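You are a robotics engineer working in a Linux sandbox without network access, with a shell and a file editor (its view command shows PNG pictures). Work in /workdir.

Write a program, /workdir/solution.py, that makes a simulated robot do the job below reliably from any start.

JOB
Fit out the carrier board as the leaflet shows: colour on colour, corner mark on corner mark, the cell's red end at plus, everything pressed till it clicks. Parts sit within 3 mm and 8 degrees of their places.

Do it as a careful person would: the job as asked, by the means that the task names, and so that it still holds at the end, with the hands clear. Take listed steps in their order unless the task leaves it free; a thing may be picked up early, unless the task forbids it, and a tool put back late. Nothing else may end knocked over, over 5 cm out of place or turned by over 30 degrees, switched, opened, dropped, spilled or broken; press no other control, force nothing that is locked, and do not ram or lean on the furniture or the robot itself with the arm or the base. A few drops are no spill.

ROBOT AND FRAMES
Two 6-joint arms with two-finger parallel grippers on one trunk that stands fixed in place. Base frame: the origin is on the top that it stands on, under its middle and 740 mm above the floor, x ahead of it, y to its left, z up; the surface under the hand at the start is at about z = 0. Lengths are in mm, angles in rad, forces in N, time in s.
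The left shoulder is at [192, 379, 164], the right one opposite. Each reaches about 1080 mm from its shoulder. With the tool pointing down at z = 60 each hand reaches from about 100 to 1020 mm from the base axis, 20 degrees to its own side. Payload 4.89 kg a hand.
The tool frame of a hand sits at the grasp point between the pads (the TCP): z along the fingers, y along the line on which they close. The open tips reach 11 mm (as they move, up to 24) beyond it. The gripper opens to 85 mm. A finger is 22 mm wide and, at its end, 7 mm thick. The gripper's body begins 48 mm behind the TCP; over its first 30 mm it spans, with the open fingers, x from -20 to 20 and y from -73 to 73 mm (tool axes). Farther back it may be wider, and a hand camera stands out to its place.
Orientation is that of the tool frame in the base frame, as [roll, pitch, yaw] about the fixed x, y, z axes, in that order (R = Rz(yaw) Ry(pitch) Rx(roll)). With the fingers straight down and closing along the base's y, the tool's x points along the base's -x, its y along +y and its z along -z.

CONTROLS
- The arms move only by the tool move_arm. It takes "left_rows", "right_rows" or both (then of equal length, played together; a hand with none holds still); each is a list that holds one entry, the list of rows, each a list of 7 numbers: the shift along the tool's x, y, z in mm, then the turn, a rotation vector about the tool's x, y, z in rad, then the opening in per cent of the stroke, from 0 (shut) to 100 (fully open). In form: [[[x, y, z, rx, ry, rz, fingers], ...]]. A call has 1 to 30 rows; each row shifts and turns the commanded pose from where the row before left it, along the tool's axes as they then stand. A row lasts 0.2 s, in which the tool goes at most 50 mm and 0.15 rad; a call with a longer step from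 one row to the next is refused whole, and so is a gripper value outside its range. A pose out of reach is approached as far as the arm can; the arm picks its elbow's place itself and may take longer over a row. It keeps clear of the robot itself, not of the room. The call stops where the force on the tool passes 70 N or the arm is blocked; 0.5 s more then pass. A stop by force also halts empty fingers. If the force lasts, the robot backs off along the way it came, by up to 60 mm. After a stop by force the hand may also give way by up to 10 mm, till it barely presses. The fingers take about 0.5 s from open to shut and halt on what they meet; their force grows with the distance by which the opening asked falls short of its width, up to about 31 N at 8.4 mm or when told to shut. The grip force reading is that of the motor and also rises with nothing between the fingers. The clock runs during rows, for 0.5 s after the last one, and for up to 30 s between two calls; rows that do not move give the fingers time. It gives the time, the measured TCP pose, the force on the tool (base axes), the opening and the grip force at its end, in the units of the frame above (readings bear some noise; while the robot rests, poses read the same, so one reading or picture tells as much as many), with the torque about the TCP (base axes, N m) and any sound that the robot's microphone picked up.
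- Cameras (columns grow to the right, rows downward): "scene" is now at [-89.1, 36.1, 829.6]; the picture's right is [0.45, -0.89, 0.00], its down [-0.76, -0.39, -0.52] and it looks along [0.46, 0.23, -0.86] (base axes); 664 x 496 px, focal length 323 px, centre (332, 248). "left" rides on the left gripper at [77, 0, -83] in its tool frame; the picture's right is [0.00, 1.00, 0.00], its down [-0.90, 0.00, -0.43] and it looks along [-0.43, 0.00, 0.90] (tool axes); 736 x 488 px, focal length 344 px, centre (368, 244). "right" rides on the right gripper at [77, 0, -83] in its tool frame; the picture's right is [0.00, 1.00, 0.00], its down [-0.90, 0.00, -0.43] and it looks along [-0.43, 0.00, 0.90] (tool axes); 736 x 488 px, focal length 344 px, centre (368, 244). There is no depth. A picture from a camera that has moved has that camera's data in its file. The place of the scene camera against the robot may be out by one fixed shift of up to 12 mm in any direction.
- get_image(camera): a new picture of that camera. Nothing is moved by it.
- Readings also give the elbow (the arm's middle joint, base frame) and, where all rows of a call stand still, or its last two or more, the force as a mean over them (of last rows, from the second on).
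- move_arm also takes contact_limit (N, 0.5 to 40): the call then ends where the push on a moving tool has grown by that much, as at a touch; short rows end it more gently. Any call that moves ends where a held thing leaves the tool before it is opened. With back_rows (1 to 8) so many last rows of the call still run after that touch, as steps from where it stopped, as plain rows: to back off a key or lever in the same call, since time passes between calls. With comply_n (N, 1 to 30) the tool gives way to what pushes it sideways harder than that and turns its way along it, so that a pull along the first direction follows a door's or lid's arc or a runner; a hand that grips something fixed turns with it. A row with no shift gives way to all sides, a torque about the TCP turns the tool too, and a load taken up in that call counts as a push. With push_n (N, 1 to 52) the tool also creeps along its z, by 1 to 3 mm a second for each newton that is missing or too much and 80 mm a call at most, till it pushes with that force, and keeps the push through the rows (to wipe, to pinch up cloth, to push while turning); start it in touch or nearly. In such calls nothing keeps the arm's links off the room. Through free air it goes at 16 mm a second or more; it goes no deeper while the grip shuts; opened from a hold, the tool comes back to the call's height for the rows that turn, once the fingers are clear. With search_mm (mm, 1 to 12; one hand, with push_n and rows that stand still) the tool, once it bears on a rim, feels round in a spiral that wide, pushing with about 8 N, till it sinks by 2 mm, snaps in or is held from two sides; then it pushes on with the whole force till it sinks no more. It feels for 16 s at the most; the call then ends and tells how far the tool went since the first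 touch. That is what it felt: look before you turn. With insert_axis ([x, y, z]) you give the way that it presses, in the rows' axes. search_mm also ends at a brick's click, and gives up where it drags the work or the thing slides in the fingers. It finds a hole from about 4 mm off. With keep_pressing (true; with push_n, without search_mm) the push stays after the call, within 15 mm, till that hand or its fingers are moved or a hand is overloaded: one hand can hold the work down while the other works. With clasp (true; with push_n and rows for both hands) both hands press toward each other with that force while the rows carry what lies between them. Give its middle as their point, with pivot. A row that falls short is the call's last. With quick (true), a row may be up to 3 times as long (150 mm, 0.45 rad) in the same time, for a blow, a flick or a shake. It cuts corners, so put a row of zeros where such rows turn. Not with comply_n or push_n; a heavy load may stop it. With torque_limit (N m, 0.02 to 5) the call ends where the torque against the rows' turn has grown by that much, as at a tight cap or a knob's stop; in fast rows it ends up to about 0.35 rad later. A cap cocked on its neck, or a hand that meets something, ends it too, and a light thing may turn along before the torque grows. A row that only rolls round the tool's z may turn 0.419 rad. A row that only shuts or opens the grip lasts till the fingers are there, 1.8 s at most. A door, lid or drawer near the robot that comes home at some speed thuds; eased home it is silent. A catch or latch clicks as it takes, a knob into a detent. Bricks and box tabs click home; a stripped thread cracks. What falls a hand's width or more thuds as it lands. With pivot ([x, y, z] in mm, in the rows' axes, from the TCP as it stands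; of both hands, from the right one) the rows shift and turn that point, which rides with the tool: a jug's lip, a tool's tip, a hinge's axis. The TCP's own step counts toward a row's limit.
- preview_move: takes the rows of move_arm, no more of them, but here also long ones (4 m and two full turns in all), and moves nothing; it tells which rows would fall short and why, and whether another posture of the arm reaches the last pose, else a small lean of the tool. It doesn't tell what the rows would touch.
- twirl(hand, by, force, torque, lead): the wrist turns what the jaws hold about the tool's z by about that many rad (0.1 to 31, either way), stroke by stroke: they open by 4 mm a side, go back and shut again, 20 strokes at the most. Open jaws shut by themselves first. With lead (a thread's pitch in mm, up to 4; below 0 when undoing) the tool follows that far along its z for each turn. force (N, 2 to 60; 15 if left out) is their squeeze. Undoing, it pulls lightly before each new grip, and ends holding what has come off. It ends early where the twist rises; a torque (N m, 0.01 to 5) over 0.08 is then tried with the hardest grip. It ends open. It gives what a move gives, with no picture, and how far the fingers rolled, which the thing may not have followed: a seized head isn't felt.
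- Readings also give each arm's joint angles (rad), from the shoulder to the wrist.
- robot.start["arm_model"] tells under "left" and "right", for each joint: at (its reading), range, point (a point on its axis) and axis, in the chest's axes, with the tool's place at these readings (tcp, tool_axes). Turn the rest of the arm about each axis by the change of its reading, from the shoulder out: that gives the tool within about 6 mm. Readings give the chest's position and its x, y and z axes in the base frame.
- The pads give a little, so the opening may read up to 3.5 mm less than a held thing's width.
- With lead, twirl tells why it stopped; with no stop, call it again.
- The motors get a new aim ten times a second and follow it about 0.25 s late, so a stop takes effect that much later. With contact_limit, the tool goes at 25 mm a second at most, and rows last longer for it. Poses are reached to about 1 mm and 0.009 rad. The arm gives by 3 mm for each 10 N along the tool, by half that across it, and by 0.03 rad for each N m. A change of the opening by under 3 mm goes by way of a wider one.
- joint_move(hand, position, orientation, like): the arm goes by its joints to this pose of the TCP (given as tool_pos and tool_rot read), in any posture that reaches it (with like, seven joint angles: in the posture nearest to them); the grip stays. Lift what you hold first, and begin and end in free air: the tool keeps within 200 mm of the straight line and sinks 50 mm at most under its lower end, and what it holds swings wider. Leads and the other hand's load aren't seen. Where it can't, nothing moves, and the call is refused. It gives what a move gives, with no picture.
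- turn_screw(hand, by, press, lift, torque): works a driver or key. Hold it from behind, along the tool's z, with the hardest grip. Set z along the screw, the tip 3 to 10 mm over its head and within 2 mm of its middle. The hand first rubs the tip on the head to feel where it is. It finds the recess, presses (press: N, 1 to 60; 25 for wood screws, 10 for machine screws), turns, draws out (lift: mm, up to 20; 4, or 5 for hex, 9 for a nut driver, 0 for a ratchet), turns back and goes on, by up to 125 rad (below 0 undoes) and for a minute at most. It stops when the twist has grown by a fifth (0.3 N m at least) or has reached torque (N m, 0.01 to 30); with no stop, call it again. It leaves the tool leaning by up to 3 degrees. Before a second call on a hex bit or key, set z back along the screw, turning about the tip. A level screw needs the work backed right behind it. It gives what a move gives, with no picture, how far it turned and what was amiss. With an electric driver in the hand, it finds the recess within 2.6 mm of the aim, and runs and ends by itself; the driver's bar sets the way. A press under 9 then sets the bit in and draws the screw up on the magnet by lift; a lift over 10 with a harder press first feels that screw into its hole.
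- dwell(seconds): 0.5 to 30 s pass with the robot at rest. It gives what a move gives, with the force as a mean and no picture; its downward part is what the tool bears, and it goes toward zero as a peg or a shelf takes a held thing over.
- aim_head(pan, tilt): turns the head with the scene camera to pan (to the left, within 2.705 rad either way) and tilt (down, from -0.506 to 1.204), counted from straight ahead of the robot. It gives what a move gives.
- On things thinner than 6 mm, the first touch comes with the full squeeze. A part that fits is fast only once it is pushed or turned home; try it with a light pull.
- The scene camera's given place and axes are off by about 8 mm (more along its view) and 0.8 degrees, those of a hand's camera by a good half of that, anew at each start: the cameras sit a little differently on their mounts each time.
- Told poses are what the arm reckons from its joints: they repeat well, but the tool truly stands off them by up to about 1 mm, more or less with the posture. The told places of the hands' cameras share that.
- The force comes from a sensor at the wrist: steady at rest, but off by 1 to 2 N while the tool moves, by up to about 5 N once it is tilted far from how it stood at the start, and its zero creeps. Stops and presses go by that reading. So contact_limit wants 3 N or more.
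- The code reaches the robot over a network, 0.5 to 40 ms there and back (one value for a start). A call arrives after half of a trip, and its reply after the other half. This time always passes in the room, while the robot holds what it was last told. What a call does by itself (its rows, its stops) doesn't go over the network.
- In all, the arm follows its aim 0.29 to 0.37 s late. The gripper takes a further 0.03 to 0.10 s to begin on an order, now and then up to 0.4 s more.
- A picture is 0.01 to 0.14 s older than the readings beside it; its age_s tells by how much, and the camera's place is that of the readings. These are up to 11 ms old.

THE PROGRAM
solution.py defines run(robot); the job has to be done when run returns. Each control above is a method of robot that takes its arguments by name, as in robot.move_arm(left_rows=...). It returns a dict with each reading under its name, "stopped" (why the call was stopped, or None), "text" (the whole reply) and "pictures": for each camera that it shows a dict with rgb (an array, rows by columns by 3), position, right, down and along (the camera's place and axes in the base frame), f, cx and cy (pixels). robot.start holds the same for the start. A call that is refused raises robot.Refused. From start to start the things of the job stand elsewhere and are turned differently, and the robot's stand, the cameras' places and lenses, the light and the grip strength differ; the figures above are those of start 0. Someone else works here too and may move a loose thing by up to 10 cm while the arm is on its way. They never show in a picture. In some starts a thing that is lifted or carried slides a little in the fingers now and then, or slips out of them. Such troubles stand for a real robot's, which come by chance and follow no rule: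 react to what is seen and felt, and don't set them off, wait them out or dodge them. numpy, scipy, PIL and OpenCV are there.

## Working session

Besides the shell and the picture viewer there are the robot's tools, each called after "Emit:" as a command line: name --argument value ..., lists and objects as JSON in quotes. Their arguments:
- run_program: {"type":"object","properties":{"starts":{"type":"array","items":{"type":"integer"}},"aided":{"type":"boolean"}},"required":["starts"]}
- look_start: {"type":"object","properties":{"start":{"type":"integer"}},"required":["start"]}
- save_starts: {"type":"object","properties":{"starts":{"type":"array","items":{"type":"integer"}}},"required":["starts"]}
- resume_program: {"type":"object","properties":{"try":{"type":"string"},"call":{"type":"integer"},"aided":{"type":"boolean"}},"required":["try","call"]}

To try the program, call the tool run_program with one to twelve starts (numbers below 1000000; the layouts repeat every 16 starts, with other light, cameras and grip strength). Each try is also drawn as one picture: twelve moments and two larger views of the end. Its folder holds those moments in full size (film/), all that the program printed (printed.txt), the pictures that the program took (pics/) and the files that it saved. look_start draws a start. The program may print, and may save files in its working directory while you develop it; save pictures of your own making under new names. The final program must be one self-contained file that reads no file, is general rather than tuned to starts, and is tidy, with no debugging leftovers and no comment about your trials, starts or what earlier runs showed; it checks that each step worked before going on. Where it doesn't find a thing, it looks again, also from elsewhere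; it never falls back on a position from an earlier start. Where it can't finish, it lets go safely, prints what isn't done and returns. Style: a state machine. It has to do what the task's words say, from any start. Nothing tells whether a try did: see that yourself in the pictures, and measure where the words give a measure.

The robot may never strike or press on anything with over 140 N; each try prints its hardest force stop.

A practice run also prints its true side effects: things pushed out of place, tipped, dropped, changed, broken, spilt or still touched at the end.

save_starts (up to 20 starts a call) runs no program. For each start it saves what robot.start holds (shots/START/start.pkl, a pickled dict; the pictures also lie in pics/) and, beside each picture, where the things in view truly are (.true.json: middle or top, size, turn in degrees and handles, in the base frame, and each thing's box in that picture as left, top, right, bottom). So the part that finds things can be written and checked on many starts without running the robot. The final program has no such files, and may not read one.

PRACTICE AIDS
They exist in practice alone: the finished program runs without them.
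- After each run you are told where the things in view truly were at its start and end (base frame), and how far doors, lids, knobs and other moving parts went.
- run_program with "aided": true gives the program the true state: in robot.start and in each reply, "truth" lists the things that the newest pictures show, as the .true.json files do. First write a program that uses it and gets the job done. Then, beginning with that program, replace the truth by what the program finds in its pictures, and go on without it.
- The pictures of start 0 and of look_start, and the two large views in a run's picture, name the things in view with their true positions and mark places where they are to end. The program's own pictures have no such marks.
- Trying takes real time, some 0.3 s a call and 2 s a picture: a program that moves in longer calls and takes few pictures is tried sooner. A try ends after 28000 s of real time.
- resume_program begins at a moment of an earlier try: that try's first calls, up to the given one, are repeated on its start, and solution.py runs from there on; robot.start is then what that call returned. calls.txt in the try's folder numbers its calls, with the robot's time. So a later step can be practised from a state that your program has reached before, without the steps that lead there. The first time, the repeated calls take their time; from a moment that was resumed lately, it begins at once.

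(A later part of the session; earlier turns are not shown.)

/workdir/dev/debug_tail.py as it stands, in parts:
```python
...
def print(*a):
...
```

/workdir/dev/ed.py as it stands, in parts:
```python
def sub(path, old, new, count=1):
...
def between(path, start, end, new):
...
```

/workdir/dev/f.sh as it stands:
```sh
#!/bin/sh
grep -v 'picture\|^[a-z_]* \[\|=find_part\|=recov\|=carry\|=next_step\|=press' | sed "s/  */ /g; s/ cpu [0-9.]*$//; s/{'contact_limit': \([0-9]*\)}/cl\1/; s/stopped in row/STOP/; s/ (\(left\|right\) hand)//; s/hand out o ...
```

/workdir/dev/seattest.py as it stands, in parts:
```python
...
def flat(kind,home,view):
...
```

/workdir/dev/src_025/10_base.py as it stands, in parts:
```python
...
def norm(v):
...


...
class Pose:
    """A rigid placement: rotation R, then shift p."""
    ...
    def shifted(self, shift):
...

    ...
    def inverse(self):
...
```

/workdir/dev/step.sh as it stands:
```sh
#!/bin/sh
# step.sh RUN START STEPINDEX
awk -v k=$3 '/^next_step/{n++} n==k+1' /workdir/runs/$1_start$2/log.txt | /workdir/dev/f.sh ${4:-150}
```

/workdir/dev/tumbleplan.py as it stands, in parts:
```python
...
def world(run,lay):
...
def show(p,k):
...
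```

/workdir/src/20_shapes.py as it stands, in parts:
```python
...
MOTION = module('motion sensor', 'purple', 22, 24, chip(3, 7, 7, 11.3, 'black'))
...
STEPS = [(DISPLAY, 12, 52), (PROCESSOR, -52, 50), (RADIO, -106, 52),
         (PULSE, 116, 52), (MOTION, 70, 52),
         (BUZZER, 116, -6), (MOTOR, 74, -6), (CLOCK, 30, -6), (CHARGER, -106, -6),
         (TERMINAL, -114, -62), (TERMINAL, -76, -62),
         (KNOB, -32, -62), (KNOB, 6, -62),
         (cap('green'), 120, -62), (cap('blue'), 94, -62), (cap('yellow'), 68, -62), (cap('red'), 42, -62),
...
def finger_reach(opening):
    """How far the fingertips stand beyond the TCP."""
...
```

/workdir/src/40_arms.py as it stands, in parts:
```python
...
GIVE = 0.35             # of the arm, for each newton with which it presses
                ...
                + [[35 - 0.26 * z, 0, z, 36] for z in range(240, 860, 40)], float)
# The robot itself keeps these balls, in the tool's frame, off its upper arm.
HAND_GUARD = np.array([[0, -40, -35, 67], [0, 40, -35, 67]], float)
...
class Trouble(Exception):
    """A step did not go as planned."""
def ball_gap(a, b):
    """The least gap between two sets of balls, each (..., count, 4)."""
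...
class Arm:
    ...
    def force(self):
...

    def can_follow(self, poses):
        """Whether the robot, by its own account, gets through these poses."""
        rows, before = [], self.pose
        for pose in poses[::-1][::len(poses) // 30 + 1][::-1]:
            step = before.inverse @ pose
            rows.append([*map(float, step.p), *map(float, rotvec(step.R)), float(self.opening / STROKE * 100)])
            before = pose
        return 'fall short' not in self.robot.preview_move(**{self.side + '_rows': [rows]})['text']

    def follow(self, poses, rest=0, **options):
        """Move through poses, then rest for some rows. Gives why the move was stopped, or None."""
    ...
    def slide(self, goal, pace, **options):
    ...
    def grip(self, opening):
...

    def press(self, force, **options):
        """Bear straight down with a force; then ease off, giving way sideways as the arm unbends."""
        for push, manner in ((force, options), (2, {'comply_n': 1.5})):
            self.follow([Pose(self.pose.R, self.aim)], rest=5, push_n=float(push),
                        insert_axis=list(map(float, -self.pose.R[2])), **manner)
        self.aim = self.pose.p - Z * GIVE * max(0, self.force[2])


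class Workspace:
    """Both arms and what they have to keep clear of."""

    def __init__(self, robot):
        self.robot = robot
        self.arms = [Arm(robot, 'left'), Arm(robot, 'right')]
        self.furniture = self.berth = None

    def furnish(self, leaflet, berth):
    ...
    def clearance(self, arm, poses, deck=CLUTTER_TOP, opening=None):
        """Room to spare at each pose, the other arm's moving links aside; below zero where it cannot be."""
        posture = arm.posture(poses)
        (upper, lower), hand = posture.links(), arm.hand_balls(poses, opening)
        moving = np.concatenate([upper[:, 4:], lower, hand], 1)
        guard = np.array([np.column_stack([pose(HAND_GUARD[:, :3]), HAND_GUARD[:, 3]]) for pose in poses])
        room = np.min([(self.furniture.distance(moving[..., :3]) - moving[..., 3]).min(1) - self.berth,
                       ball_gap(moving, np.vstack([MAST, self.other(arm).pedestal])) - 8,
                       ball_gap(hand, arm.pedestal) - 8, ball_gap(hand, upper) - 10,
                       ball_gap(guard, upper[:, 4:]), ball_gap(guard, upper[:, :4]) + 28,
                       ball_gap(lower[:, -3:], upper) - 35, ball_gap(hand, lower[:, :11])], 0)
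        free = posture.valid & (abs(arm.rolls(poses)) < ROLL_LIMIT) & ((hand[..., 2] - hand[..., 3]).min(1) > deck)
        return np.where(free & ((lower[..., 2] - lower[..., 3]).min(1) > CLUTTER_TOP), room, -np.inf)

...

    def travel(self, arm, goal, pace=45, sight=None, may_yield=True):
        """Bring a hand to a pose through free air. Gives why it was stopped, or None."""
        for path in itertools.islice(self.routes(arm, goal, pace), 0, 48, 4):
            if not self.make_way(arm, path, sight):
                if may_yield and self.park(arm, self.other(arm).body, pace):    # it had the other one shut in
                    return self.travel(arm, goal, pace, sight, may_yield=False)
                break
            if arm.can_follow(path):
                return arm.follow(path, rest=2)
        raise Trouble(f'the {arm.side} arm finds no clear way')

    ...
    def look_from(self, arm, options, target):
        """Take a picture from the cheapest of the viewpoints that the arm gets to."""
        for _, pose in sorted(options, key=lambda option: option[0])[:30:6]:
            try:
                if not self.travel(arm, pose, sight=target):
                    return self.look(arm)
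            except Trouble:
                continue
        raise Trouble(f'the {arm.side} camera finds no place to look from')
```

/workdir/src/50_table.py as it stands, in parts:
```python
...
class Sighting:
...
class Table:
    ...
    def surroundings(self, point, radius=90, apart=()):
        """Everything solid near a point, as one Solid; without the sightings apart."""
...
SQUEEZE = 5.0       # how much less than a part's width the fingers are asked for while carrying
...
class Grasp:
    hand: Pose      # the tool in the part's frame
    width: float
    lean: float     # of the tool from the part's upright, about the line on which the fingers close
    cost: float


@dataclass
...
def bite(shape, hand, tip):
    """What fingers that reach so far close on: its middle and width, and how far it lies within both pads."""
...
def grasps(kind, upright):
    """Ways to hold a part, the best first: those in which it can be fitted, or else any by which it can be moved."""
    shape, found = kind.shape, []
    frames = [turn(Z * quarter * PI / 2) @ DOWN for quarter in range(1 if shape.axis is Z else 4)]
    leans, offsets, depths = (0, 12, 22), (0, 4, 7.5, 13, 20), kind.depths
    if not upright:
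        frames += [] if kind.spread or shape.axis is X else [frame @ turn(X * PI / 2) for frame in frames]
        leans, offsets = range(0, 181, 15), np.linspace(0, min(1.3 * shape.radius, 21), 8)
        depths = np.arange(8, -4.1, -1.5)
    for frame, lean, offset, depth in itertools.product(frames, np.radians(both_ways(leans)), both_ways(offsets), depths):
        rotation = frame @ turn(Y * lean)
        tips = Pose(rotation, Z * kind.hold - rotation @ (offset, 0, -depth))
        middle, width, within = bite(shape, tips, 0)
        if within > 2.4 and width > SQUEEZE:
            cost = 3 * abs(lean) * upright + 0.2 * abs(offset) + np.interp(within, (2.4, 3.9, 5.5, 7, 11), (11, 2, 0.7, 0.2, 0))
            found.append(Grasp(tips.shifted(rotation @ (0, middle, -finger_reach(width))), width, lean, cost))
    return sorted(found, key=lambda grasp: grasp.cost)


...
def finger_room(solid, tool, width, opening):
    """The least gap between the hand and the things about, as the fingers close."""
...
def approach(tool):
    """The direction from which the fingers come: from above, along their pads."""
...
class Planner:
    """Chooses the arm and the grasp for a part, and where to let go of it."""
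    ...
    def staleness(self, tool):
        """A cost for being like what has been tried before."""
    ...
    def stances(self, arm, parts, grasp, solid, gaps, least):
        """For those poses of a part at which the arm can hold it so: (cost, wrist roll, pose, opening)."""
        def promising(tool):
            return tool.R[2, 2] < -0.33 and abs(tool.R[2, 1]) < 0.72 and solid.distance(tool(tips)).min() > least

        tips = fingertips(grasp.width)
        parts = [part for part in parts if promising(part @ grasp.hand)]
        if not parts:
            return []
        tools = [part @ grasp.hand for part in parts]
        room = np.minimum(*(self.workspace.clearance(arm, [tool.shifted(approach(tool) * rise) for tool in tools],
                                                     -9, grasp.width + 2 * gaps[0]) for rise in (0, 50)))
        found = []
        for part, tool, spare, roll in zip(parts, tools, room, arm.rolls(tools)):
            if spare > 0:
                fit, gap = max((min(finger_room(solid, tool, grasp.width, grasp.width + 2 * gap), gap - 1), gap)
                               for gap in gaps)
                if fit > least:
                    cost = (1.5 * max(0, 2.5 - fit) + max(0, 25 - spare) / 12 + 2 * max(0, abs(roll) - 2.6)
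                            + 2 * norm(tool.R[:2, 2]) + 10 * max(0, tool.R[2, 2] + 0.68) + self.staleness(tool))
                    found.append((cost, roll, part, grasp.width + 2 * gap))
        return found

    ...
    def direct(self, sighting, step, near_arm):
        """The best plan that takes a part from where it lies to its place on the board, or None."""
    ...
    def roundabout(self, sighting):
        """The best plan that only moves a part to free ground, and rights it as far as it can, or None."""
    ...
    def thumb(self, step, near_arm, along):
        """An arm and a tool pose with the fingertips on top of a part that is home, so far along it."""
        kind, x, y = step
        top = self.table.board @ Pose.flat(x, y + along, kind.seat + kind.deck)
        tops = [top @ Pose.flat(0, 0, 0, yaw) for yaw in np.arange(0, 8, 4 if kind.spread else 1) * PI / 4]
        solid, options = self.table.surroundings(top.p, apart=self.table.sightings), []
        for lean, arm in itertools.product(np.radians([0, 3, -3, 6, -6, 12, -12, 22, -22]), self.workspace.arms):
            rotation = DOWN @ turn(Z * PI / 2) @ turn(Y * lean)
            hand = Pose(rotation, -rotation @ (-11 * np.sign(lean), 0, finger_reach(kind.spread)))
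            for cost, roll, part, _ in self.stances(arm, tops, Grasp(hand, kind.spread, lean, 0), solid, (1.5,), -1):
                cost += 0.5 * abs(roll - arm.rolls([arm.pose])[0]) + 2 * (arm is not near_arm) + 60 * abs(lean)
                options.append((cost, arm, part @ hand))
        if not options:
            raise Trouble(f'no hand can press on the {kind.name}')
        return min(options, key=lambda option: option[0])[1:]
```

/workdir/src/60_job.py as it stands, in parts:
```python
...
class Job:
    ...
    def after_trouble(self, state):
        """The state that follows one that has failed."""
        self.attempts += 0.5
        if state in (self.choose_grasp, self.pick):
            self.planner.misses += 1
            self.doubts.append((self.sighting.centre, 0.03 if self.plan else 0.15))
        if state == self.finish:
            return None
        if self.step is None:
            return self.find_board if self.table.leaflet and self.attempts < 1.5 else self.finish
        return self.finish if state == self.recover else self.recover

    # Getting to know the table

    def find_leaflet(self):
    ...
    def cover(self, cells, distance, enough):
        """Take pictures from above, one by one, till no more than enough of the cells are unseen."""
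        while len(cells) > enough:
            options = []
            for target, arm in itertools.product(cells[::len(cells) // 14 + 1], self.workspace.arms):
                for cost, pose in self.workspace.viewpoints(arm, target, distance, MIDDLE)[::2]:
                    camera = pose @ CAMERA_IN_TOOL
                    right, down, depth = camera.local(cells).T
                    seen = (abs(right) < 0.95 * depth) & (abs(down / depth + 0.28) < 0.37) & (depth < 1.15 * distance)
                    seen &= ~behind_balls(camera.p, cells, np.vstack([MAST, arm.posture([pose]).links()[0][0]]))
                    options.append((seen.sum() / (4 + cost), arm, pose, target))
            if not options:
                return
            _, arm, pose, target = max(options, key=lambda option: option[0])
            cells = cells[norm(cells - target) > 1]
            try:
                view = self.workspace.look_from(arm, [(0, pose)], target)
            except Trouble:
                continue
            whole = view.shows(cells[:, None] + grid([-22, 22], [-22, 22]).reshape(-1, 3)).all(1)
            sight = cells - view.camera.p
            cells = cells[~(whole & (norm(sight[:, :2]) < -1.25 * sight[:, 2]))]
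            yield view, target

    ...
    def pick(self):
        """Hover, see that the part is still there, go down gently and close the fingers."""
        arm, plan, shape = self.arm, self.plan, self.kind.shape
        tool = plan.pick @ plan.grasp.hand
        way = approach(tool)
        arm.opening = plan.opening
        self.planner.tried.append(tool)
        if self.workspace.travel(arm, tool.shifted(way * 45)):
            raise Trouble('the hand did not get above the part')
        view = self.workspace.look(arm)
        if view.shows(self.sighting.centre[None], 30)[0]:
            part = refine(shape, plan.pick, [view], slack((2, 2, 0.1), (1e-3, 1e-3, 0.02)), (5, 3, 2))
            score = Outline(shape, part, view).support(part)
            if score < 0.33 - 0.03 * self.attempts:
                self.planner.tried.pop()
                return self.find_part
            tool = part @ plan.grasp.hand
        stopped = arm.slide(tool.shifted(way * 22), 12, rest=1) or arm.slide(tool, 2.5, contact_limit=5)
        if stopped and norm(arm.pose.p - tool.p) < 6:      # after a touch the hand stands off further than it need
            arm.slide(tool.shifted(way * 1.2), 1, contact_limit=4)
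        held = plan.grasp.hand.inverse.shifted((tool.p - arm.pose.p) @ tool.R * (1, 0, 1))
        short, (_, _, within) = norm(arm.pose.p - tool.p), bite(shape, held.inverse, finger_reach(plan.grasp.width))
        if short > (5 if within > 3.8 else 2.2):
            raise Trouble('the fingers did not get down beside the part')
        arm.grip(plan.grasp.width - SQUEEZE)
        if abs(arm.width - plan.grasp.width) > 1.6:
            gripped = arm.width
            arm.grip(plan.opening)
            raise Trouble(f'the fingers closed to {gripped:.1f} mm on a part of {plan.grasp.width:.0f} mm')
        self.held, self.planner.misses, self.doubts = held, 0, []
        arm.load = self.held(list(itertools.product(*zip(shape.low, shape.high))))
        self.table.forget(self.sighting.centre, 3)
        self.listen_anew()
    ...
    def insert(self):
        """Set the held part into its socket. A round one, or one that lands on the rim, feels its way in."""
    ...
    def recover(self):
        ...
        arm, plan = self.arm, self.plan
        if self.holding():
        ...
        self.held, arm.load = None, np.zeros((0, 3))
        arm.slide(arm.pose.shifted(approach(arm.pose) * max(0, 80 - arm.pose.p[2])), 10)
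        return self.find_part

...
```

```bash
cd /workdir; cat > /tmp/e.py <<'EOF'
import sys; sys.path.insert(0,'dev')
from ed import sub, between
A,T,J='src/40_arms.py','src/50_table.py','src/60_job.py'
sub(A,"# The robot itself keeps these balls, in the tool's frame, off its upper arm.","# The robot itself keeps these balls, in the tool's frame, off its upper arm and its pedestals.")
sub(A,"""                       ball_gap(guard, upper[:, 4:]), ball_gap(guard, upper[:, :4]) + 28,
""","""                       ball_gap(guard, upper[:, 4:]), ball_gap(guard, upper[:, :4]) + 28,
                       ball_gap(guard, np.vstack([each.pedestal for each in self.arms])) + 1,
""")
between(A,"    def can_follow(self, poses):","            step = before.inverse @ pose",'''    def can_follow(self, poses, onward=()):
        """Whether the robot, by its own account, gets along a path and then on through a few more poses."""
        rows, before = [], self.pose
        for pose in [*poses[::-1][::len(poses) // (30 - len(onward)) + 1][::-1], *onward]:
''')
between(A,"    def press(self, force, **options):","class Workspace:",'''    def press(self, force, **options):
        """Bear straight down with a force; then ease off, giving way sideways as the arm unbends."""
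        def bear(push, **manner):
            self.follow([Pose(self.pose.R, self.aim)], rest=5, push_n=float(push),
                        insert_axis=list(map(float, -self.pose.R[2])), **manner)
            return self.clicked

        if bear(force, **options) != bear(2, comply_n=1.5):     # what clicks only as the hand yields is not quite down
            bear(force, comply_n=2)
            bear(2, comply_n=1.5)
        self.aim = self.pose.p - Z * GIVE * max(0, self.force[2])


''')
sub(A,'''    def travel(self, arm, goal, pace=45, sight=None, may_yield=True):
        """Bring a hand to a pose through free air. Gives why it was stopped, or None."""''','''    def travel(self, arm, goal, pace=45, sight=None, onward=(), may_yield=True):
        """Bring a hand through free air to a pose from which it can go onward. Gives why it was stopped, or None."""''')
sub(A,"return self.travel(arm, goal, pace, sight, may_yield=False)","return self.travel(arm, goal, pace, sight, onward, may_yield=False)")
sub(A,"            if arm.can_follow(path):\n                return arm.follow(path, rest=2)","            if arm.can_follow(path, onward):\n                return arm.follow(path, rest=2)")

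sub(T,"""    lean: float     # of the tool from the part's upright, about the line on which the fingers close
    cost: float
""","""    lean: float     # of the tool from the part's upright, about the line on which the fingers close
    cost: float = 0
    lack: float = 0     # how much deeper the fingers would have to go for a fair hold
""")
sub(T,"(0, 4, 7.5, 13, 20), kind.depths","(0, 4, 6, 7.5, 13, 20), kind.depths")
between(T,"        if within > 2.4 and width > SQUEEZE:","    return sorted(found, key=lambda grasp: grasp.cost)",'''        if within > 1.2 and width > SQUEEZE:
            risk = np.interp(within, (1.2, 2.4, 3.9, 5.5, 7, 11), (28, 11, 2, 0.7, 0.2, 0))
            found.append(Grasp(tips.shifted(rotation @ (0, middle, -finger_reach(width))), width, lean,
                               risk + 3 * abs(lean) * upright + 0.2 * abs(offset), max(0, 2.6 - within)))
''')
sub(T,"Grasp(hand, kind.spread, lean, 0)","Grasp(hand, kind.spread, lean)")
between(T,"                    cost = (1.5 * max(0, 2.5 - fit) + max(0, 25 - spare) / 12","                    found.append((cost, roll, part",'''                    cramped = max(0, 25 - spare) / 12 + 0.3 * (1 + len(self.tried)) * max(0, 10 - spare)
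                    cost = ((1.5 + 4 * self.misses) * max(0, 2.5 - fit) + cramped + 2 * max(0, abs(roll) - 2.6)
                            + 2 * norm(tool.R[:2, 2]) + 10 * max(0, tool.R[2, 2] + 0.68) + self.staleness(tool))
''')

sub(J,"""            self.planner.misses += 1
            self.doubts.append""","""            self.doubts.append""")
sub(J,"if self.workspace.travel(arm, tool.shifted(way * 45)):","if self.workspace.travel(arm, tool.shifted(way * 45), onward=[tool.shifted(way * rise) for rise in (30, 15, 0)]):")
between(J,"        stopped = arm.slide(tool.shifted(way * 22), 12, rest=1) or arm.slide(tool, 2.5, contact_limit=5)","        arm.grip(plan.grasp.width - SQUEEZE)",'''        self.planner.misses += 1
        bottom = tool.shifted(-way * plan.grasp.lack)
        stopped = arm.slide(tool.shifted(way * 22), 12, rest=1) or arm.slide(bottom, 2.5, contact_limit=5)
        if stopped and norm(arm.pose.p - tool.p) < 6:      # after a touch the hand stands off further than it need
            arm.slide(bottom.shifted(way * 1.2), 1, contact_limit=4)
        held = plan.grasp.hand.inverse.shifted((tool.p - arm.pose.p) @ tool.R * (1, 0, 1))
        short, (_, _, within) = norm(arm.pose.p - tool.p), bite(shape, held.inverse, finger_reach(plan.grasp.width))
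        if short > (5 if within > 3.8 else 2.2):
            raise Trouble('the fingers did not get down beside the part')
''')
sub(J,"""        arm.slide(arm.pose.shifted(approach(arm.pose) * max(0, 80 - arm.pose.p[2])), 10)
""","""        if arm.slide(arm.pose.shifted(approach(arm.pose) * max(0, 80 - arm.pose.p[2])), 10):
            arm.slide(arm.pose.shifted(-arm.pose.R[:, 2] * 50), 10)     # the way up is barred: back along the fingers
""")
sub(J,"""        while len(cells) > enough:
            options = []""","""        failures = 0
        while len(cells) > enough and failures < 4:
            options = []""")
sub(J,"""            except Trouble:
                continue
            whole =""","""            except Trouble:
                failures += 1
                continue
            whole =""")
EOF
python /tmp/e.py; cat dev/ed.py; ./build.sh; grep -n "def can_follow" -A9 src/40_arms.py; grep -n "self.planner.misses += 1" -B3 -A14 src/60_job.py
```

```text
def sub(path, old, new, count=1):
    s = open('/workdir/src/' + path).read()
    assert s.count(old) >= 1, (path, old[:60], 'missing')
    assert count != 1 or s.count(old) == 1, (path, old[:60], s.count(old))
    open('/workdir/src/' + path, 'w').write(s.replace(old, new))
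def between(path, start, end, new):
    s = open('/workdir/src/' + path).read()
    i = s.index(start); j = s.index(end, i + 1) if end else len(s)
    open('/workdir/src/' + path, 'w').write(s[:i] + new + s[j:])
2188 solution.py
155:    def can_follow(self, poses):
156-        """Whether the robot, by its own account, gets through these poses."""
157-        rows, before = [], self.pose
158-        for pose in poses[::-1][::len(poses) // 30 + 1][::-1]:
159-            step = before.inverse @ pose
160-            rows.append([*map(float, step.p), *map(float, rotvec(step.R)), float(self.opening / STROKE * 100)])
161-            before = pose
162-        return 'fall short' not in self.robot.preview_move(**{self.side + '_rows': [rows]})['text']
163-
164-    def follow(self, poses, rest=0, **options):
42-        """The state that follows one that has failed."""
43-        self.attempts += 0.5
44-        if state in (self.choose_grasp, self.pick):
45:            self.planner.misses += 1
46-            self.doubts.append((self.sighting.centre, 0.03 if self.plan else 0.15))
47-        if state == self.finish:
48-            return None
49-        if self.step is None:
50-            return self.find_board if self.table.leaflet and self.attempts < 1.5 else self.finish
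51-        return self.finish if state == self.recover else self.recover
52-
53-    # Getting to know the table
54-
55-    def find_leaflet(self):
56-        """The leaflet, and the wall behind it, have to be known before an arm swings about."""
57-        picture = self.robot.start['pictures']['scene']
58-        for _ in range(4):
59-            view = self.workspace.view(picture, Lens())Traceback (most recent call last):
  File "/tmp/e.py", line 4, in <module>
    sub(A,"# The robot itself keeps these balls, in the tool's frame, off its upper arm.","# The robot itself keeps these balls, in the tool's frame, off its upper arm and its pedestals.")
    ~~~^^^^^^^^^^^^^^^^^^^^^^^^^^^^^^^^^^^^^^^^^^^^^^^^^^^^^^^^^^^^^^^^^^^^^^^^^^^^^^^^^^^^^^^^^^^^^^^^^^^^^^^^^^^^^^^^^^^^^^^^^^^^^^^^^^^^^^^^^^^^^^^^^^^^^^^^^^^^^^^^^^^^^^^^^^^^^^^^^^^^^
  File "/workdir/dev/ed.py", line 2, in sub
    s = open('/workdir/src/' + path).read()
        ~~~~^^^^^^^^^^^^^^^^^^^^^^^^
FileNotFoundError: [Errno 2] No such file or directory: '/workdir/src/src/40_arms.py'
```

```bash
cd /workdir; sed -i "s#'src/40_arms.py','src/50_table.py','src/60_job.py'#'40_arms.py','50_table.py','60_job.py'#; s#short, (_, _, within) = norm(arm.pose.p - tool.p), bite#short, (_, _, within) = (arm.pose.p - tool.p) @ way, bite#" /tmp/e.py; python /tmp/e.py; ./build.sh
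cat > dev/p74.py <<'EOF'
from tumbleplan import *
def sh(p,k):
    if not p: return 'NONE'
    t=p.pick@p.grasp.hand
    return f"{p.arm.side} c{p.cost:.1f} {show(p,k)} z{t.R[:,2].round(2)} y{t.R[:,1].round(2)} at {(p.grasp.hand.inverse(Z*k.hold)-Z*finger_reach(p.grasp.width)).round(1)} fit {finger_room(T.surroundings(s.centre,apart=[s]),t,p.grasp.width,p.opening):.1f} spare {ws.clearance(p.arm,[t,t.shifted(Z*45)],-9,p.opening).round()}"
def go(step,n=3):
    k=step[0]; P=Planner(ws,T)
    for i in range(n):
        t0=time.time(); p=P.direct(s,step,ws.arms[1]) or P.roundabout(s); print(k.name,sh(p,k),f'{time.time()-t0:.0f}s',flush=True)
        if p: P.tried.append(p.pick@p.grasp.hand); P.misses+=1
ws,T,P=world('031_start74',74)
for z in (4,3.5):
    s=Sighting(MOTION,Pose.flat(243.6,329.6,z,np.radians(-95.6)),1); T.sightings=[s]; go(STEPS[4])
s=Sighting(STEPS[15][0],Pose.flat(164.4,-465,-.5,-.3),1); T.sightings=[s]; go(STEPS[15],4)
ws,T,P=world('031_start68',68)
s=Sighting(STEPS[16][0],Pose.flat(221,-201,0,-.3),1); T.sightings=[s]; go(STEPS[16],5)
EOF
cd dev; python p74.py
```

```text
2201 solution.py
motion sensor right c24.8 0(w22 a15 b1.9) z[-0.26  0.03 -0.97] y[-0.1 -1.   0. ] at [ 6.  -0.  -0.5] fit 0.4 spare [53. 56.] 5s
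motion sensor right c33.6 0(w24 a0 b1.3) z[ 0.  0. -1.] y[-1.   0.1  0. ] at [ 0.   0.  -0.5] fit 1.3 spare [21. 20.] 4s
motion sensor right c40.3 0(w22 a0 b1.3) z[ 0.  0. -1.] y[-0.1 -1.   0. ] at [12.  -0.  -0.5] fit 1.3 spare [29. 34.] 4s
motion sensor right c29.8 0(w24 a0 b1.3) z[ 0.  0. -1.] y[-1.   0.1  0. ] at [ 0.   0.  -0.5] fit 0.8 spare [21. 20.] 4s
motion sensor right c36.0 0(w22 a0 b1.3) z[ 0.  0. -1.] y[-0.1 -1.   0. ] at [ 0.   0.  -0.5] fit 0.8 spare [33. 37.] 4s
motion sensor right c45.3 0(w22 a0 b1.3) z[ 0.  0. -1.] y[-0.1 -1.   0. ] at [-12.    0.   -0.5] fit 0.8 spare [37. 41.] 4s
yellow cap right c11.3 0(w14 a45 b4.9) z[-0.68  0.21 -0.71] y[0.3  0.96 0.  ] at [-6.4  0.  -2. ] fit 1.8 spare [4. 4.] 2s
yellow cap right c19.5 0(w14 a45 b4.4) z[-0.68  0.21 -0.71] y[-0.3  -0.96  0.  ] at [ 8.  0. -2.] fit 2.9 spare [3. 3.] 2s
yellow cap right c28.5 5(w14 a60 b4.4) z[-0.73  0.46 -0.5 ] y[0.53 0.85 0.  ] at [-8.  0. -2.] fit 2.9 spare [12. 14.] 2s
yellow cap right c37.1 5(w14 a60 b4.4) z[-0.83  0.26 -0.5 ] y[0.3  0.96 0.  ] at [-8.  0. -2.] fit 2.9 spare [14. 15.] 2s
red cap right c1.8 D0(w14 a0 b6.1) z[ 0.  0. -1.] y[0.04 1.   0.  ] at [-6.   0.  -4.5] fit 2.5 spare [51. 45.] 0s
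red cap right c4.0 D0(w14 a0 b6.1) z[ 0.  0. -1.] y[-0.04 -1.    0.  ] at [ 6.   0.  -4.5] fit 2.5 spare [73. 80.] 1s
red cap right c7.9 D0(w14 a12 b5.2) z[-0.21  0.01 -0.98] y[0.04 1.   0.  ] at [-6.   0.  -2.5] fit 2.6 spare [55. 55.] 1s
red cap right c10.3 D0(w14 a12 b5.2) z[-0.21  0.01 -0.98] y[-0.04 -1.    0.  ] at [ 6.   0.  -2.5] fit 2.6 spare [93. 96.] 2s
red cap right c13.4 D0(w14 a0 b5.5) z[ 0.  0. -1.] y[0.04 1.   0.  ] at [-6.   0.  -2.5] fit 3.9 spare [50. 45.] 2s
```

Emit:
run_program --starts '[74,68,90,75,76,106]' --aided true

```text
start 74: the program ran to its end; ended at 1204 s after 672 calls; force stops 0; side effects: none; picture: runs/033_start74/film.png
truly, at the start (base frame, mm): green carrier board middle [377.0, -124.0, 18.0], turned -180.0 degrees; teal radio module middle [228.0, 27.0, 7.0], turned -74.0 degrees; black processor module middle [472.0, 310.0, 11.0], turned -170.0 degrees; blue display module middle [387.0, 20.0, 7.0], turned -22.0 degrees; purple motion sensor module middle [244.0, 329.0, 10.0], turned -95.0 degrees; red pulse sensor module middle [154.0, 171.0, 6.0], turned 122.0 degrees; white charging module middle [232.0, 90.0, 7.0], turned -22.0 degrees; yellow clock module middle [626.0, 251.0, 7.0], turned -102.0 degrees; orange vibration module middle [427.0, 178.0, 11.0], turned 29.0 degrees; grey buzzer module middle [294.0, 208.0, 14.0], turned 7.0 degrees; green terminal block middle [534.0, -280.0, 10.0], turned 87.0 degrees; green terminal block middle [390.0, -281.0, 14.0], turned 155.0 degrees; knurled silver knob middle [214.0, -298.0, 8.0], turned -176.0 degrees; knurled silver knob middle [270.0, -379.0, 12.0], turned 175.0 degrees; blue button cap middle [498.0, -358.0, 9.0], turned -114.0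 degrees; blue lithium cell middle [601.0, -340.0, 7.0], turned 7.0 degrees
truly, at the end (base frame, mm): green carrier board middle [376.0, -124.0, 18.0], turned -180.0 degrees; teal radio module middle [483.0, -175.0, 25.0], turned -179.0 degrees; black processor module middle [429.0, -174.0, 25.0], turned -180.0 degrees; blue display module middle [365.0, -176.0, 25.0], turned -179.0 degrees; purple motion sensor module middle [307.0, -177.0, 24.0], turned -180.0 degrees; red pulse sensor module middle [261.0, -177.0, 25.0], turned -179.0 degrees; white charging module middle [482.0, -117.0, 25.0], turned -179.0 degrees; yellow clock module middle [346.0, -119.0, 25.0], turned -180.0 degrees; orange vibration module middle [302.0, -119.0, 25.0], turned -180.0 degrees; grey buzzer module middle [260.0, -119.0, 28.0], turned 180.0 degrees; green terminal block middle [452.0, -61.0, 29.0], turned -179.0 degrees; green terminal block middle [490.0, -61.0, 29.0], turned -180.0 degrees; knurled silver knob middle [408.0, -62.0, 33.0], turned -152.0 degrees; knurled silver knob middle [370.0, -62.0, 33.0], turned -162.0 degrees; blue lithium cell middle [414.0, -118.0, 29.0], turned -180.0 degrees; knob tray middle [370.0, -370.0, 6.0], turned -90.0 degrees
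[569] pick: the right arm finds no clear way
fitted 18 calls 672 sim 1203.9 real 1063 cpu 250

start 68: the program ran to its end; ended at 968 s after 589 calls; force stops 0; side effects: none; picture: runs/033_start68/film.png
truly, at the start (base frame, mm): green carrier board middle [380.0, 27.0, 18.0], turned -94.0 degrees; teal radio module middle [525.0, 201.0, 7.0], turned 150.0 degrees; black processor module middle [305.0, 297.0, 11.0], turned -147.0 degrees; blue display module middle [170.0, 151.0, 7.0], turned 74.0 degrees; purple motion sensor module middle [413.0, 425.0, 10.0], turned 114.0 degrees; red pulse sensor module middle [556.0, 347.0, 6.0], turned 9.0 degrees; white charging module middle [482.0, 271.0, 11.0], turned 149.0 degrees; yellow clock module middle [646.0, 357.0, 7.0], turned 19.0 degrees; orange vibration module middle [212.0, 247.0, 7.0], turned -113.0 degrees; grey buzzer module middle [232.0, 197.0, 10.0], turned 11.0 degrees; green terminal block middle [167.0, -159.0, 10.0], turned 48.0 degrees; green terminal block middle [212.0, -83.0, 10.0], turned -112.0 degrees; knurled silver knob middle [178.0, -6.0, 8.0], turned 141.0 degrees; blue button cap middle [510.0, 96.0, 5.0], turned -13.0 degrees; blue lithium cell middle [423.0, -188.0, 11.0], turned 103.0 degrees; test board leaflet middle [663.0, 9.0, 133.0], turned -91.0 degrees
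truly, at the end (base frame, mm): green carrier board middle [380.0, 27.0, 18.0], turned -94.0 degrees; teal radio module middle [439.0, 129.0, 25.0], turned -93.0 degrees; black processor module middle [433.0, 75.0, 25.0], turned -93.0 degrees; blue display module middle [432.0, 11.0, 25.0], turned -94.0 degrees; purple motion sensor module middle [428.0, -46.0, 24.0], turned -93.0 degrees; red pulse sensor module middle [425.0, -92.0, 25.0], turned -94.0 degrees; white charging module middle [381.0, 133.0, 25.0], turned -93.0 degrees; yellow clock module middle [372.0, -3.0, 25.0], turned -94.0 degrees; orange vibration module middle [370.0, -47.0, 25.0], turned -93.0 degrees; grey buzzer module middle [367.0, -89.0, 28.0], turned -95.0 degrees; green terminal block middle [325.0, 144.0, 29.0], turned 87.0 degrees; green terminal block middle [323.0, 106.0, 29.0], turned -94.0 degrees; knurled silver knob middle [318.0, 24.0, 33.0], turned 149.0 degrees; knurled silver knob middle [320.0, 62.0, 33.0], turned 162.0 degrees; red button cap middle [316.0, -12.0, 28.0], turned 76.0 degrees; yellow button cap middle [314.0, -38.0, 28.0], turned -150.0 degrees
fitted 18 calls 589 sim 968.4 real 922 cpu 158

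start 90: the program ran to its end; ended at 1228 s after 730 calls; force stops 0; side effects: none; picture: runs/033_start90/film.png
truly, at the start (base frame, mm): green carrier board middle [377.0, -124.0, 18.0], turned -180.0 degrees; teal radio module middle [228.0, 27.0, 7.0], turned -74.0 degrees; black processor module middle [472.0, 310.0, 11.0], turned -170.0 degrees; blue display module middle [387.0, 20.0, 7.0], turned -22.0 degrees; purple motion sensor module middle [244.0, 329.0, 10.0], turned -95.0 degrees; red pulse sensor module middle [154.0, 171.0, 6.0], turned 122.0 degrees; white charging module middle [232.0, 90.0, 7.0], turned -22.0 degrees; yellow clock module middle [626.0, 251.0, 7.0], turned -102.0 degrees; orange vibration module middle [427.0, 178.0, 11.0], turned 29.0 degrees; grey buzzer module middle [294.0, 208.0, 14.0], turned 7.0 degrees; green terminal block middle [534.0, -280.0, 10.0], turned 87.0 degrees; green terminal block middle [390.0, -281.0, 14.0], turned 155.0 degrees; knurled silver knob middle [214.0, -298.0, 8.0], turned -176.0 degrees; knurled silver knob middle [270.0, -379.0, 12.0], turned 175.0 degrees; blue button cap middle [498.0, -358.0, 9.0], turned -114.0 degrees; blue lithium cell middle [601.0, -340.0, 7.0], turned 7.0 degrees
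truly, at the end (base frame, mm): green carrier board middle [376.0, -124.0, 18.0], turned -180.0 degrees; teal radio module middle [483.0, -175.0, 25.0], turned -180.0 degrees; black processor module middle [429.0, -173.0, 25.0], turned 180.0 degrees; blue display module middle [365.0, -176.0, 25.0], turned -180.0 degrees; purple motion sensor module middle [307.0, -176.0, 24.0], turned -179.0 degrees; red pulse sensor module middle [261.0, -176.0, 25.0], turned -179.0 degrees; white charging module middle [482.0, -117.0, 25.0], turned -180.0 degrees; yellow clock module middle [346.0, -118.0, 25.0], turned -180.0 degrees; orange vibration module middle [302.0, -119.0, 25.0], turned -180.0 degrees; grey buzzer module middle [260.0, -119.0, 28.0], turned -179.0 degrees; green terminal block middle [452.0, -61.0, 29.0], turned -179.0 degrees; green terminal block middle [490.0, -61.0, 29.0], turned -179.0 degrees; knurled silver knob middle [408.0, -62.0, 33.0], turned -151.0 degrees; knurled silver knob middle [370.0, -62.0, 33.0], turned -169.0 degrees; red button cap middle [334.0, -62.0, 28.0], turned -84.0 degrees; yellow button cap middle [308.0, -62.0, 28.0], turned -156.0 degrees
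[186] pick: the fingers closed to 19.2 mm on a part of 24 mm
[200] pick: the fingers closed to 17.6 mm on a part of 22 mm
[214] pick: the fingers closed to 17.2 mm on a part of 22 mm
[586] pick: the right arm finds no clear way
[605] pick: the right arm finds no clear way
[691] The cell slipped out of the fingers.
fitted 18 calls 730 sim 1228.1 real 1091 cpu 228

start 75: the program ran to its end; ended at 955 s after 594 calls; force stops 0; side effects: none; picture: runs/033_start75/film.png
truly, at the start (base frame, mm): green carrier board middle [380.0, 30.0, 18.0], turned -90.0 degrees; teal radio module middle [253.0, -7.0, 7.0], turned 100.0 degrees; black processor module middle [170.0, 73.0, 7.0], turned -166.0 degrees; blue display module middle [414.0, 325.0, 11.0], turned -81.0 degrees; red pulse sensor module middle [285.0, 260.0, 10.0], turned 58.0 degrees; white charging module middle [395.0, 415.0, 11.0], turned 159.0 degrees; yellow clock module middle [507.0, 129.0, 7.0], turned -18.0 degrees; orange vibration module middle [549.0, 314.0, 7.0], turned -58.0 degrees; grey buzzer module middle [565.0, 373.0, 10.0], turned -77.0 degrees; green terminal block middle [439.0, -336.0, 14.0], turned -79.0 degrees; green terminal block middle [149.0, -237.0, 10.0], turned 148.0 degrees; knurled silver knob middle [515.0, 7.0, 8.0], turned -175.0 degrees; knurled silver knob middle [330.0, -354.0, 12.0], turned 85.0 degrees; green button cap middle [624.0, -199.0, 5.0], turned -85.0 degrees; blue lithium cell middle [557.0, -312.0, 7.0], turned -153.0 degrees; test board leaflet middle [649.0, 42.0, 133.0], turned -86.0 degrees
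truly, at the end (base frame, mm): green carrier board middle [380.0, 30.0, 18.0], turned -90.0 degrees; teal radio module middle [432.0, 136.0, 25.0], turned -90.0 degrees; black processor module middle [430.0, 82.0, 25.0], turned -91.0 degrees; blue display module middle [432.0, 18.0, 25.0], turned -90.0 degrees; purple motion sensor module middle [432.0, -40.0, 24.0], turned -90.0 degrees; red pulse sensor module middle [432.0, -86.0, 25.0], turned -90.0 degrees; white charging module middle [374.0, 136.0, 25.0], turned -90.0 degrees; yellow clock module middle [374.0, 0.0, 25.0], turned -90.0 degrees; orange vibration module middle [374.0, -44.0, 25.0], turned -90.0 degrees; grey buzzer module middle [374.0, -86.0, 28.0], turned -90.0 degrees; green terminal block middle [318.0, 106.0, 29.0], turned -90.0 degrees; green terminal block middle [318.0, 144.0, 29.0], turned -90.0 degrees; knurled silver knob middle [318.0, 62.0, 33.0], turned -165.0 degrees; knurled silver knob middle [318.0, 24.0, 33.0], turned 142.0 degrees; red button cap middle [318.0, -12.0, 28.0], turned 174.0 degrees; yellow button cap middle [318.0, -38.0, 28.0], turned 156.0 degrees
fitted 18 calls 594 sim 955.4 real 900 cpu 160

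start 76: the program ran to its end; ended at 1108 s after 611 calls; force stops 0; side effects: none; picture: runs/033_start76/film.png
truly, at the start (base frame, mm): green carrier board middle [311.0, -87.0, 18.0], turned 164.0 degrees; teal radio module middle [515.0, -123.0, 7.0], turned 26.0 degrees; black processor module middle [288.0, 111.0, 10.0], turned -100.0 degrees; blue display module middle [587.0, 275.0, 7.0], turned 30.0 degrees; purple motion sensor module middle [169.0, 112.0, 6.0], turned 158.0 degrees; red pulse sensor module middle [307.0, 403.0, 6.0], turned 0.0 degrees; white charging module middle [170.0, 206.0, 7.0], turned -38.0 degrees; yellow clock module middle [404.0, 80.0, 7.0], turned 51.0 degrees; orange vibration module middle [198.0, 346.0, 7.0], turned 53.0 degrees; grey buzzer module middle [334.0, 304.0, 14.0], turned 154.0 degrees; green terminal block middle [525.0, -212.0, 10.0], turned 46.0 degrees; green terminal block middle [444.0, -341.0, 14.0], turned 49.0 degrees; blue button cap middle [483.0, -281.0, 9.0], turned 52.0 degrees; blue lithium cell middle [385.0, -354.0, 11.0], turned -23.0 degrees; test board leaflet middle [655.0, -70.0, 133.0], turned -90.0 degrees; knob tray middle [370.0, -370.0, 6.0], turned -90.0 degrees
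truly, at the end (base frame, mm): green carrier board middle [311.0, -87.0, 18.0], turned 164.0 degrees; teal radio module middle [399.0, -165.0, 25.0], turned 164.0 degrees; black processor module middle [347.0, -149.0, 25.0], turned 164.0 degrees; blue display module middle [285.0, -134.0, 25.0], turned 164.0 degrees; purple motion sensor module middle [229.0, -117.0, 24.0], turned 164.0 degrees; red pulse sensor module middle [185.0, -105.0, 25.0], turned 164.0 degrees; white charging module middle [414.0, -110.0, 25.0], turned 164.0 degrees; yellow clock module middle [284.0, -73.0, 25.0], turned 165.0 degrees; orange vibration module middle [241.0, -61.0, 25.0], turned 164.0 degrees; grey buzzer module middle [201.0, -50.0, 28.0], turned 164.0 degrees; green terminal block middle [437.0, -58.0, 29.0], turned -16.0 degrees; green terminal block middle [401.0, -48.0, 29.0], turned 164.0 degrees; knurled silver knob middle [359.0, -36.0, 33.0], turned -133.0 degrees; knurled silver knob middle [322.0, -25.0, 33.0], turned -71.0 degrees; yellow button cap middle [262.0, -8.0, 28.0], turned -18.0 degrees; blue button cap middle [237.0, -1.0, 28.0], turned 146.0 degrees
fitted 18 calls 611 sim 1108.2 real 1011 cpu 184

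start 106: the program ran to its end; ended at 1767 s after 958 calls; force stops 0; side effects: none; picture: runs/033_start106/film.png
truly, at the start (base frame, mm): green carrier board middle [377.0, -124.0, 18.0], turned -180.0 degrees; teal radio module middle [228.0, 27.0, 7.0], turned -74.0 degrees; black processor module middle [472.0, 310.0, 11.0], turned -170.0 degrees; blue display module middle [387.0, 21.0, 7.0], turned -22.0 degrees; purple motion sensor module middle [244.0, 329.0, 10.0], turned -95.0 degrees; red pulse sensor module middle [154.0, 171.0, 6.0], turned 122.0 degrees; white charging module middle [232.0, 91.0, 7.0], turned -22.0 degrees; yellow clock module middle [626.0, 251.0, 7.0], turned -102.0 degrees; orange vibration module middle [427.0, 178.0, 11.0], turned 29.0 degrees; grey buzzer module middle [294.0, 208.0, 14.0], turned 7.0 degrees; green terminal block middle [534.0, -280.0, 10.0], turned 87.0 degrees; green terminal block middle [390.0, -281.0, 14.0], turned 155.0 degrees; blue lithium cell middle [601.0, -340.0, 7.0], turned 7.0 degrees; test board leaflet middle [650.0, -13.0, 133.0], turned -90.0 degrees; module tray middle [370.0, 230.0, 6.0], turned -90.0 degrees; knob tray middle [370.0, -370.0, 6.0], turned -90.0 degrees
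truly, at the end (base frame, mm): green carrier board middle [377.0, -124.0, 18.0], turned -180.0 degrees; teal radio module middle [483.0, -175.0, 25.0], turned -180.0 degrees; black processor module middle [429.0, -173.0, 25.0], turned -180.0 degrees; blue display module middle [365.0, -176.0, 25.0], turned -179.0 degrees; purple motion sensor module middle [307.0, -176.0, 24.0], turned -179.0 degrees; red pulse sensor module middle [261.0, -176.0, 25.0], turned -180.0 degrees; white charging module middle [482.0, -117.0, 25.0], turned 180.0 degrees; yellow clock module middle [346.0, -118.0, 25.0], turned -180.0 degrees; orange vibration module middle [302.0, -118.0, 25.0], turned -179.0 degrees; grey buzzer module middle [260.0, -119.0, 28.0], turned -180.0 degrees; green terminal block middle [452.0, -61.0, 29.0], turned -180.0 degrees; green terminal block middle [490.0, -61.0, 29.0], turned -180.0 degrees; knurled silver knob middle [408.0, -62.0, 33.0], turned -156.0 degrees; knurled silver knob middle [370.0, -62.0, 33.0], turned -160.0 degrees; blue lithium cell middle [414.0, -117.0, 29.0], turned -179.0 degrees; knob tray middle [370.0, -370.0, 6.0], turned -90.0 degrees
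[423] The terminal block slipped out of the fingers.
[855] pick: the right arm finds no clear way
fitted 18 calls 958 sim 1767.2 real 1641 cpu 504
```

```bash
cd /workdir; for s in 74 90 106; do echo == $s; dev/step.sh 033 $s 4 170 | grep -A6 "=choose_grasp.*ROUND" | grep -v "n[123][0-9] \|^--" ; done; echo; dev/step.sh 033 90 15 170 | grep "choose_grasp\|PRINT"; dev/step.sh 033 106 9 170 | grep "=choose_grasp\|PRINT\|=inspect\|STOP\|=pick" | head -30;dev/step.sh 033 106 10 170 | grep "=choose_grasp\|PRINT\|=inspect\|STOP\|=pick" | head -30
```

```text
== 74
 =choose_grasp left ROUND cost 10.1 w24 open 32 lean -45 [-3. 0. 4.] <[366.4 286.2 4.5] y-90.0 t0.0>
 200 l n3 [241. 307. 52.8] F [ 0.7 -1.9 0.8] w31.6/32.0 g0 
 201 l n9 [240.7 308.2 30.8] F [ 0.6 -1.4 0.2] w31.6/32.0 g0 cl5
 202 l n3 [240.7 308.2 30.9] F [ 0. -1.5 0.2] w24.0/19.0 g20 
== 90
 =choose_grasp right ROUND cost 29.5 w24 open 32 lean 0 [ 0. 0. -0.5] <[373. 289.1 4.5] y-120.0 t0.0>
 183 r n3 [244.1 328.5 58.6] F [-0.4 -0.2 0.3] w32.0/32.0 g0 
 185 r n3 [244.3 329.9 38.2] F [-0.3 0.1 4.4] w19.2/19.0 g0 
 186 r n3 [244.4 329.7 36.1] F [-0.3 0.5 0.5] w32.0/32.0 g0 
 =pick score=0.80 short=-0.48 within=1.78 <[243.8 329.2 3.7] y-95.4 t0.0> ERR [-0.2 0.2 -0.3] yaw -0.4 tt 0
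 =choose_grasp right ROUND cost 34.9 w22 open 26.8 lean 0 [ 0. 0. -0.5] <[373. 289.1 4.5] y-120.0 t0.0>
 197 r n3 [243.9 329. 58.3] F [0.2 0.6 0.6] w27.2/26.8 g0 
 199 r n3 [244.1 328.9 38.2] F [-0.8 -1.6 7.2] w17.6/17.0 g1 
 200 r n3 [244.1 328.9 38.4] F [-0.1 -0.3 -0.2] w27.2/26.8 g0 
 =pick score=0.79 short=-1.11 within=2.41 <[244. 328.9 3.7] y-96.3 t0.0> ERR [-0. -0.1 -0.3] yaw -0.3 tt 0
 =choose_grasp right ROUND cost 43.3 w22 open 30 lean 0 [-12. 0. -0.5] <[373. 289.1 4.5] y-120.0 t0.0>
 211 r n3 [255.5 328.3 59. ] F [0.1 0.3 0.4] w30.4/30.0 g0 
 213 r n3 [255.6 328.4 38.2] F [ 0. -0.1 3.9] w17.2/17.0 g0 
 214 r n3 [255.6 328.4 36.2] F [-0.2 0.6 0.2] w30.4/30.0 g0 
 =pick score=0.79 short=-0.63 within=1.93 <[244. 329.1 3.7] y-96.4 t0.0> ERR [-0. 0.1 -0.3] yaw -0.4 tt 0
 =choose_grasp right ROUND cost 50.7 w24 open 32 lean 0 [ 0. 0. -0.5] <[373. 289.1 4.5] y-90.0 t0.0>
 223 l n6 [-139.5 694.4 223.7] F [-0.1 0.4 -0.5] w50.0/50.0 g0 
 227 r n3 [243.9 328.9 58.5] F [0. 0. 0.5] w32.4/32.0 g0 
 229 r n3 [243.8 328.5 36. ] F [-0.9 0.6 2.8] w24.4/19.0 g13 
 =pick score=0.76 short=-1.51 within=2.81 <[244.4 329. 3.6] y-97.1 t0.0> ERR [-0.6 -0. -0.4] yaw -0.1 tt 0
== 106
 =choose_grasp right ROUND cost 30.0 w24 open 32 lean 0 [ 0. 0. -0.5] <[367.6 285.4 4.5] y-120.0 t0.0>
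 185 r n3 [242.8 329.6 58.4] F [-0.3 0. -0.3] w31.9/32.0 g0 
 187 r n3 [242.7 329.3 35.6] F [-0.6 0.4 -0.4] w24.0/19.0 g19 
 =pick score=0.82 short=-1.73 within=3.03 <[243. 329.2 3.3] y-94.9 t0.0> ERR [-1. 0.2 -0.7] yaw 0.1 tt 0
 188 r n6 [242.8 329.2 80.1] F [ 0.2 0.3 -1. ] w24.0/19.0 g19 

 =choose_grasp right ROUND cost 11.4 w14 open 22 lean 45 [-6.4 0. -2. ] <[ 386.4 -311.1 4.5] y-150.0 t0.0>
PRINT pick: the right arm finds no clear way
 =choose_grasp right ROUND cost 13.6 w14 open 22 lean -45 [ 6.4 0. -2. ] <[ 386.4 -311.1 4.5] y60.0 t0.0>
PRINT pick: the right arm finds no clear way
 =choose_grasp right ROUND cost 16.3 w14 open 22 lean 60 [-8. 0. -2.] <[ 386.8 -311.1 5.1] y180.0 t5.0>
 =choose_grasp right direct cost 0.2 w14 open 22 lean 0 [ 0. 0. -4.5] <[ 68. -62. 4.4] y-15.0 t0.0>
 =inspect terminal block:0.71<[ 390. -280.5 3.7] y-25.2 t0.0> ERR [-0. 0.5 -0.3] yaw 179.8 tt 0
 =choose_grasp right direct cost 0.1 w13 open 21 lean 0 [ 0. 0. -4.] <[-114. -62. 0.6] y0.0 t0.0>
 =pick score=0.90 short=0.07 within=9.93 <[ 390. -280.7 3.7] y154.8 t0.0> ERR [-0.1 0.3 -0.3] yaw -0.2 tt 0
 =inspect terminal block:0.78<[ 533.9 -279.4 -0.1] y-92.7 t0.0> ERR [-0.1 0.6 -0.1] yaw -179.7 tt 0
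 =choose_grasp right direct cost 0.4 w13 open 21 lean 0 [ 0. 0. -1.5] <[-76. -62. 0.6] y-0.0 t0.0>
 =pick score=0.88 short=0.10 within=7.40 <[ 533.7 -279.5 -0.1] y86.5 t0.0> ERR [-0.3 0.5 -0.1] yaw -0.5 tt 0
 422 r n16 [453.1 -61. 86.5] F [-0.8 -0.2 -0.8] w6.8/8.0 g0 STOP 16: the held thing left the tool
PRINT The terminal block slipped out of the fingers.
 =inspect terminal block:0.37<[441.1 -63.3 30.2] y-140.2 t70.9> ERR [-1.5 27.7 1.7] yaw 38.8 tt 90
 =inspect terminal block:0.41<[449.6 -70.9 48.7] y-0.1 t158.7> ERR [-2.2 23.8 8.5] yaw 178.9 tt 90 REJ
 =inspect terminal block:0.26<[304.3 -44. 9.8] y-0.1 t7.4> ERR [-146.7 47.8 -10.4] yaw 178.9 tt 90
 =inspect terminal block:0.47<[ 410.7 -128.3 39.4] y-14.5 t131.2> ERR [-48.5 -39.6 -1.6] yaw 164.5 tt 90 REJ
 =inspect terminal block:0.26<[346.6 -40.1 26.1] y-166.7 t38.8> ERR [-111.2 53.3 1. ] yaw 12.3 tt 90
 =inspect terminal block:0.54<[457.9 -56.3 41.6] y-6.4 t154.5> ERR [ 2.2 32.6 -0.5] yaw 172.6 tt 90 REJ
 =inspect terminal block:0.35<[ 340.9 -134. 47.1] y5.1 t154.8> ERR [-107.9 -45.8 5.2] yaw -175.9 tt 90
 =inspect terminal block:0.45<[353.5 -86.3 45.3] y-176.3 t160.5> ERR [-96.2 2.2 3.7] yaw 2.7 tt 90
 =choose_grasp left ROUND cost 18.4 w21 open 29 lean -120 [-2.9 0. -2. ] <[344.6 33.7 11.8] y30.0 t105.0>
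 =pick score=0.11 <[353.2 -86.1 45.3] y3.5 t160.5> ERR [-96.6 2.4 3.7] yaw -177.5 tt 90
 =inspect terminal block:0.30<[346. -88.1 40. ] y-2.0 t158.3> ERR [-107.2 -0.6 -1. ] yaw 177.0 tt 90
 =inspect terminal block:0.25<[ 317. -116.5 37.5] y94.5 t158.4> ERR [-132.1 -23.3 -4. ] yaw -86.5 tt 90
 =inspect terminal block:0.39<[456.2 -48.7 54.8] y-2.7 t157.9> ERR [-35.1 8.7 13.8] yaw 177.3 tt 0
 =inspect terminal block:0.29<[ 450.7 -131.2 33.7] y-169.1 t112.9> ERR [ 8. -39.6 -2.9] yaw 9.9 tt 90
 =inspect terminal block:0.30<[ 437.7 -129.2 42.8] y173.6 t144.9> ERR [-20. -39.1 0.9] yaw -7.4 tt 90
 =inspect terminal block:0.31<[341. -91.6 39.1] y1.5 t168.5> ERR [-110.3 -2.5 -1.2] yaw -179.5 tt 90
 =inspect terminal block:0.46<[297.2 -42.4 23. ] y-6.4 t31.5> ERR [-149.9 50.6 -1.2] yaw 172.6 tt 90 REJ
 =inspect terminal block:0.42<[321.5 -42.7 19. ] y1.0 t13.1> ERR [-131.3 50.4 -1.5] yaw -180.0 tt 90 REJ
 =inspect terminal block:0.24<[ 261.1 -192. 57.4] y168.9 t142.2> ERR [-196.5 -103.6 15.4] yaw -12.1 tt 90
 =inspect terminal block:0.27<[ 342.5 -128.4 53.2] y-17.5 t135.8> ERR [-115.9 -40.3 11.7] yaw 161.5 tt 90
 =inspect terminal block:0.23<[ 576.9 -151.6 13.6] y-47.7 t69.3> ERR [ 85.2 -99.9 -14.8] yaw 132.3 tt 0
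 =inspect terminal block:0.17<[583.6 106.9 20.4] y52.9 t122.9> ERR [ 94.5 159.5 -19.4] yaw -127.1 tt 0
 =inspect terminal block:0.28<[ 362.9 -148.5 45. ] y30.1 t111.2> ERR [-98.4 -57. 8.2] yaw -150.9 tt 90
 =inspect terminal block:0.16<[ 576.4 -112.6 21.4] y121.1 t124.9> ERR [ 86.9 -43.4 -18.6] yaw -58.9 tt 0
 =inspect terminal block:0.22<[ 564.9 -141.1 13.4] y61.2 t103.1> ERR [ 75.8 -89.8 -20.9] yaw -118.8 tt 0
```

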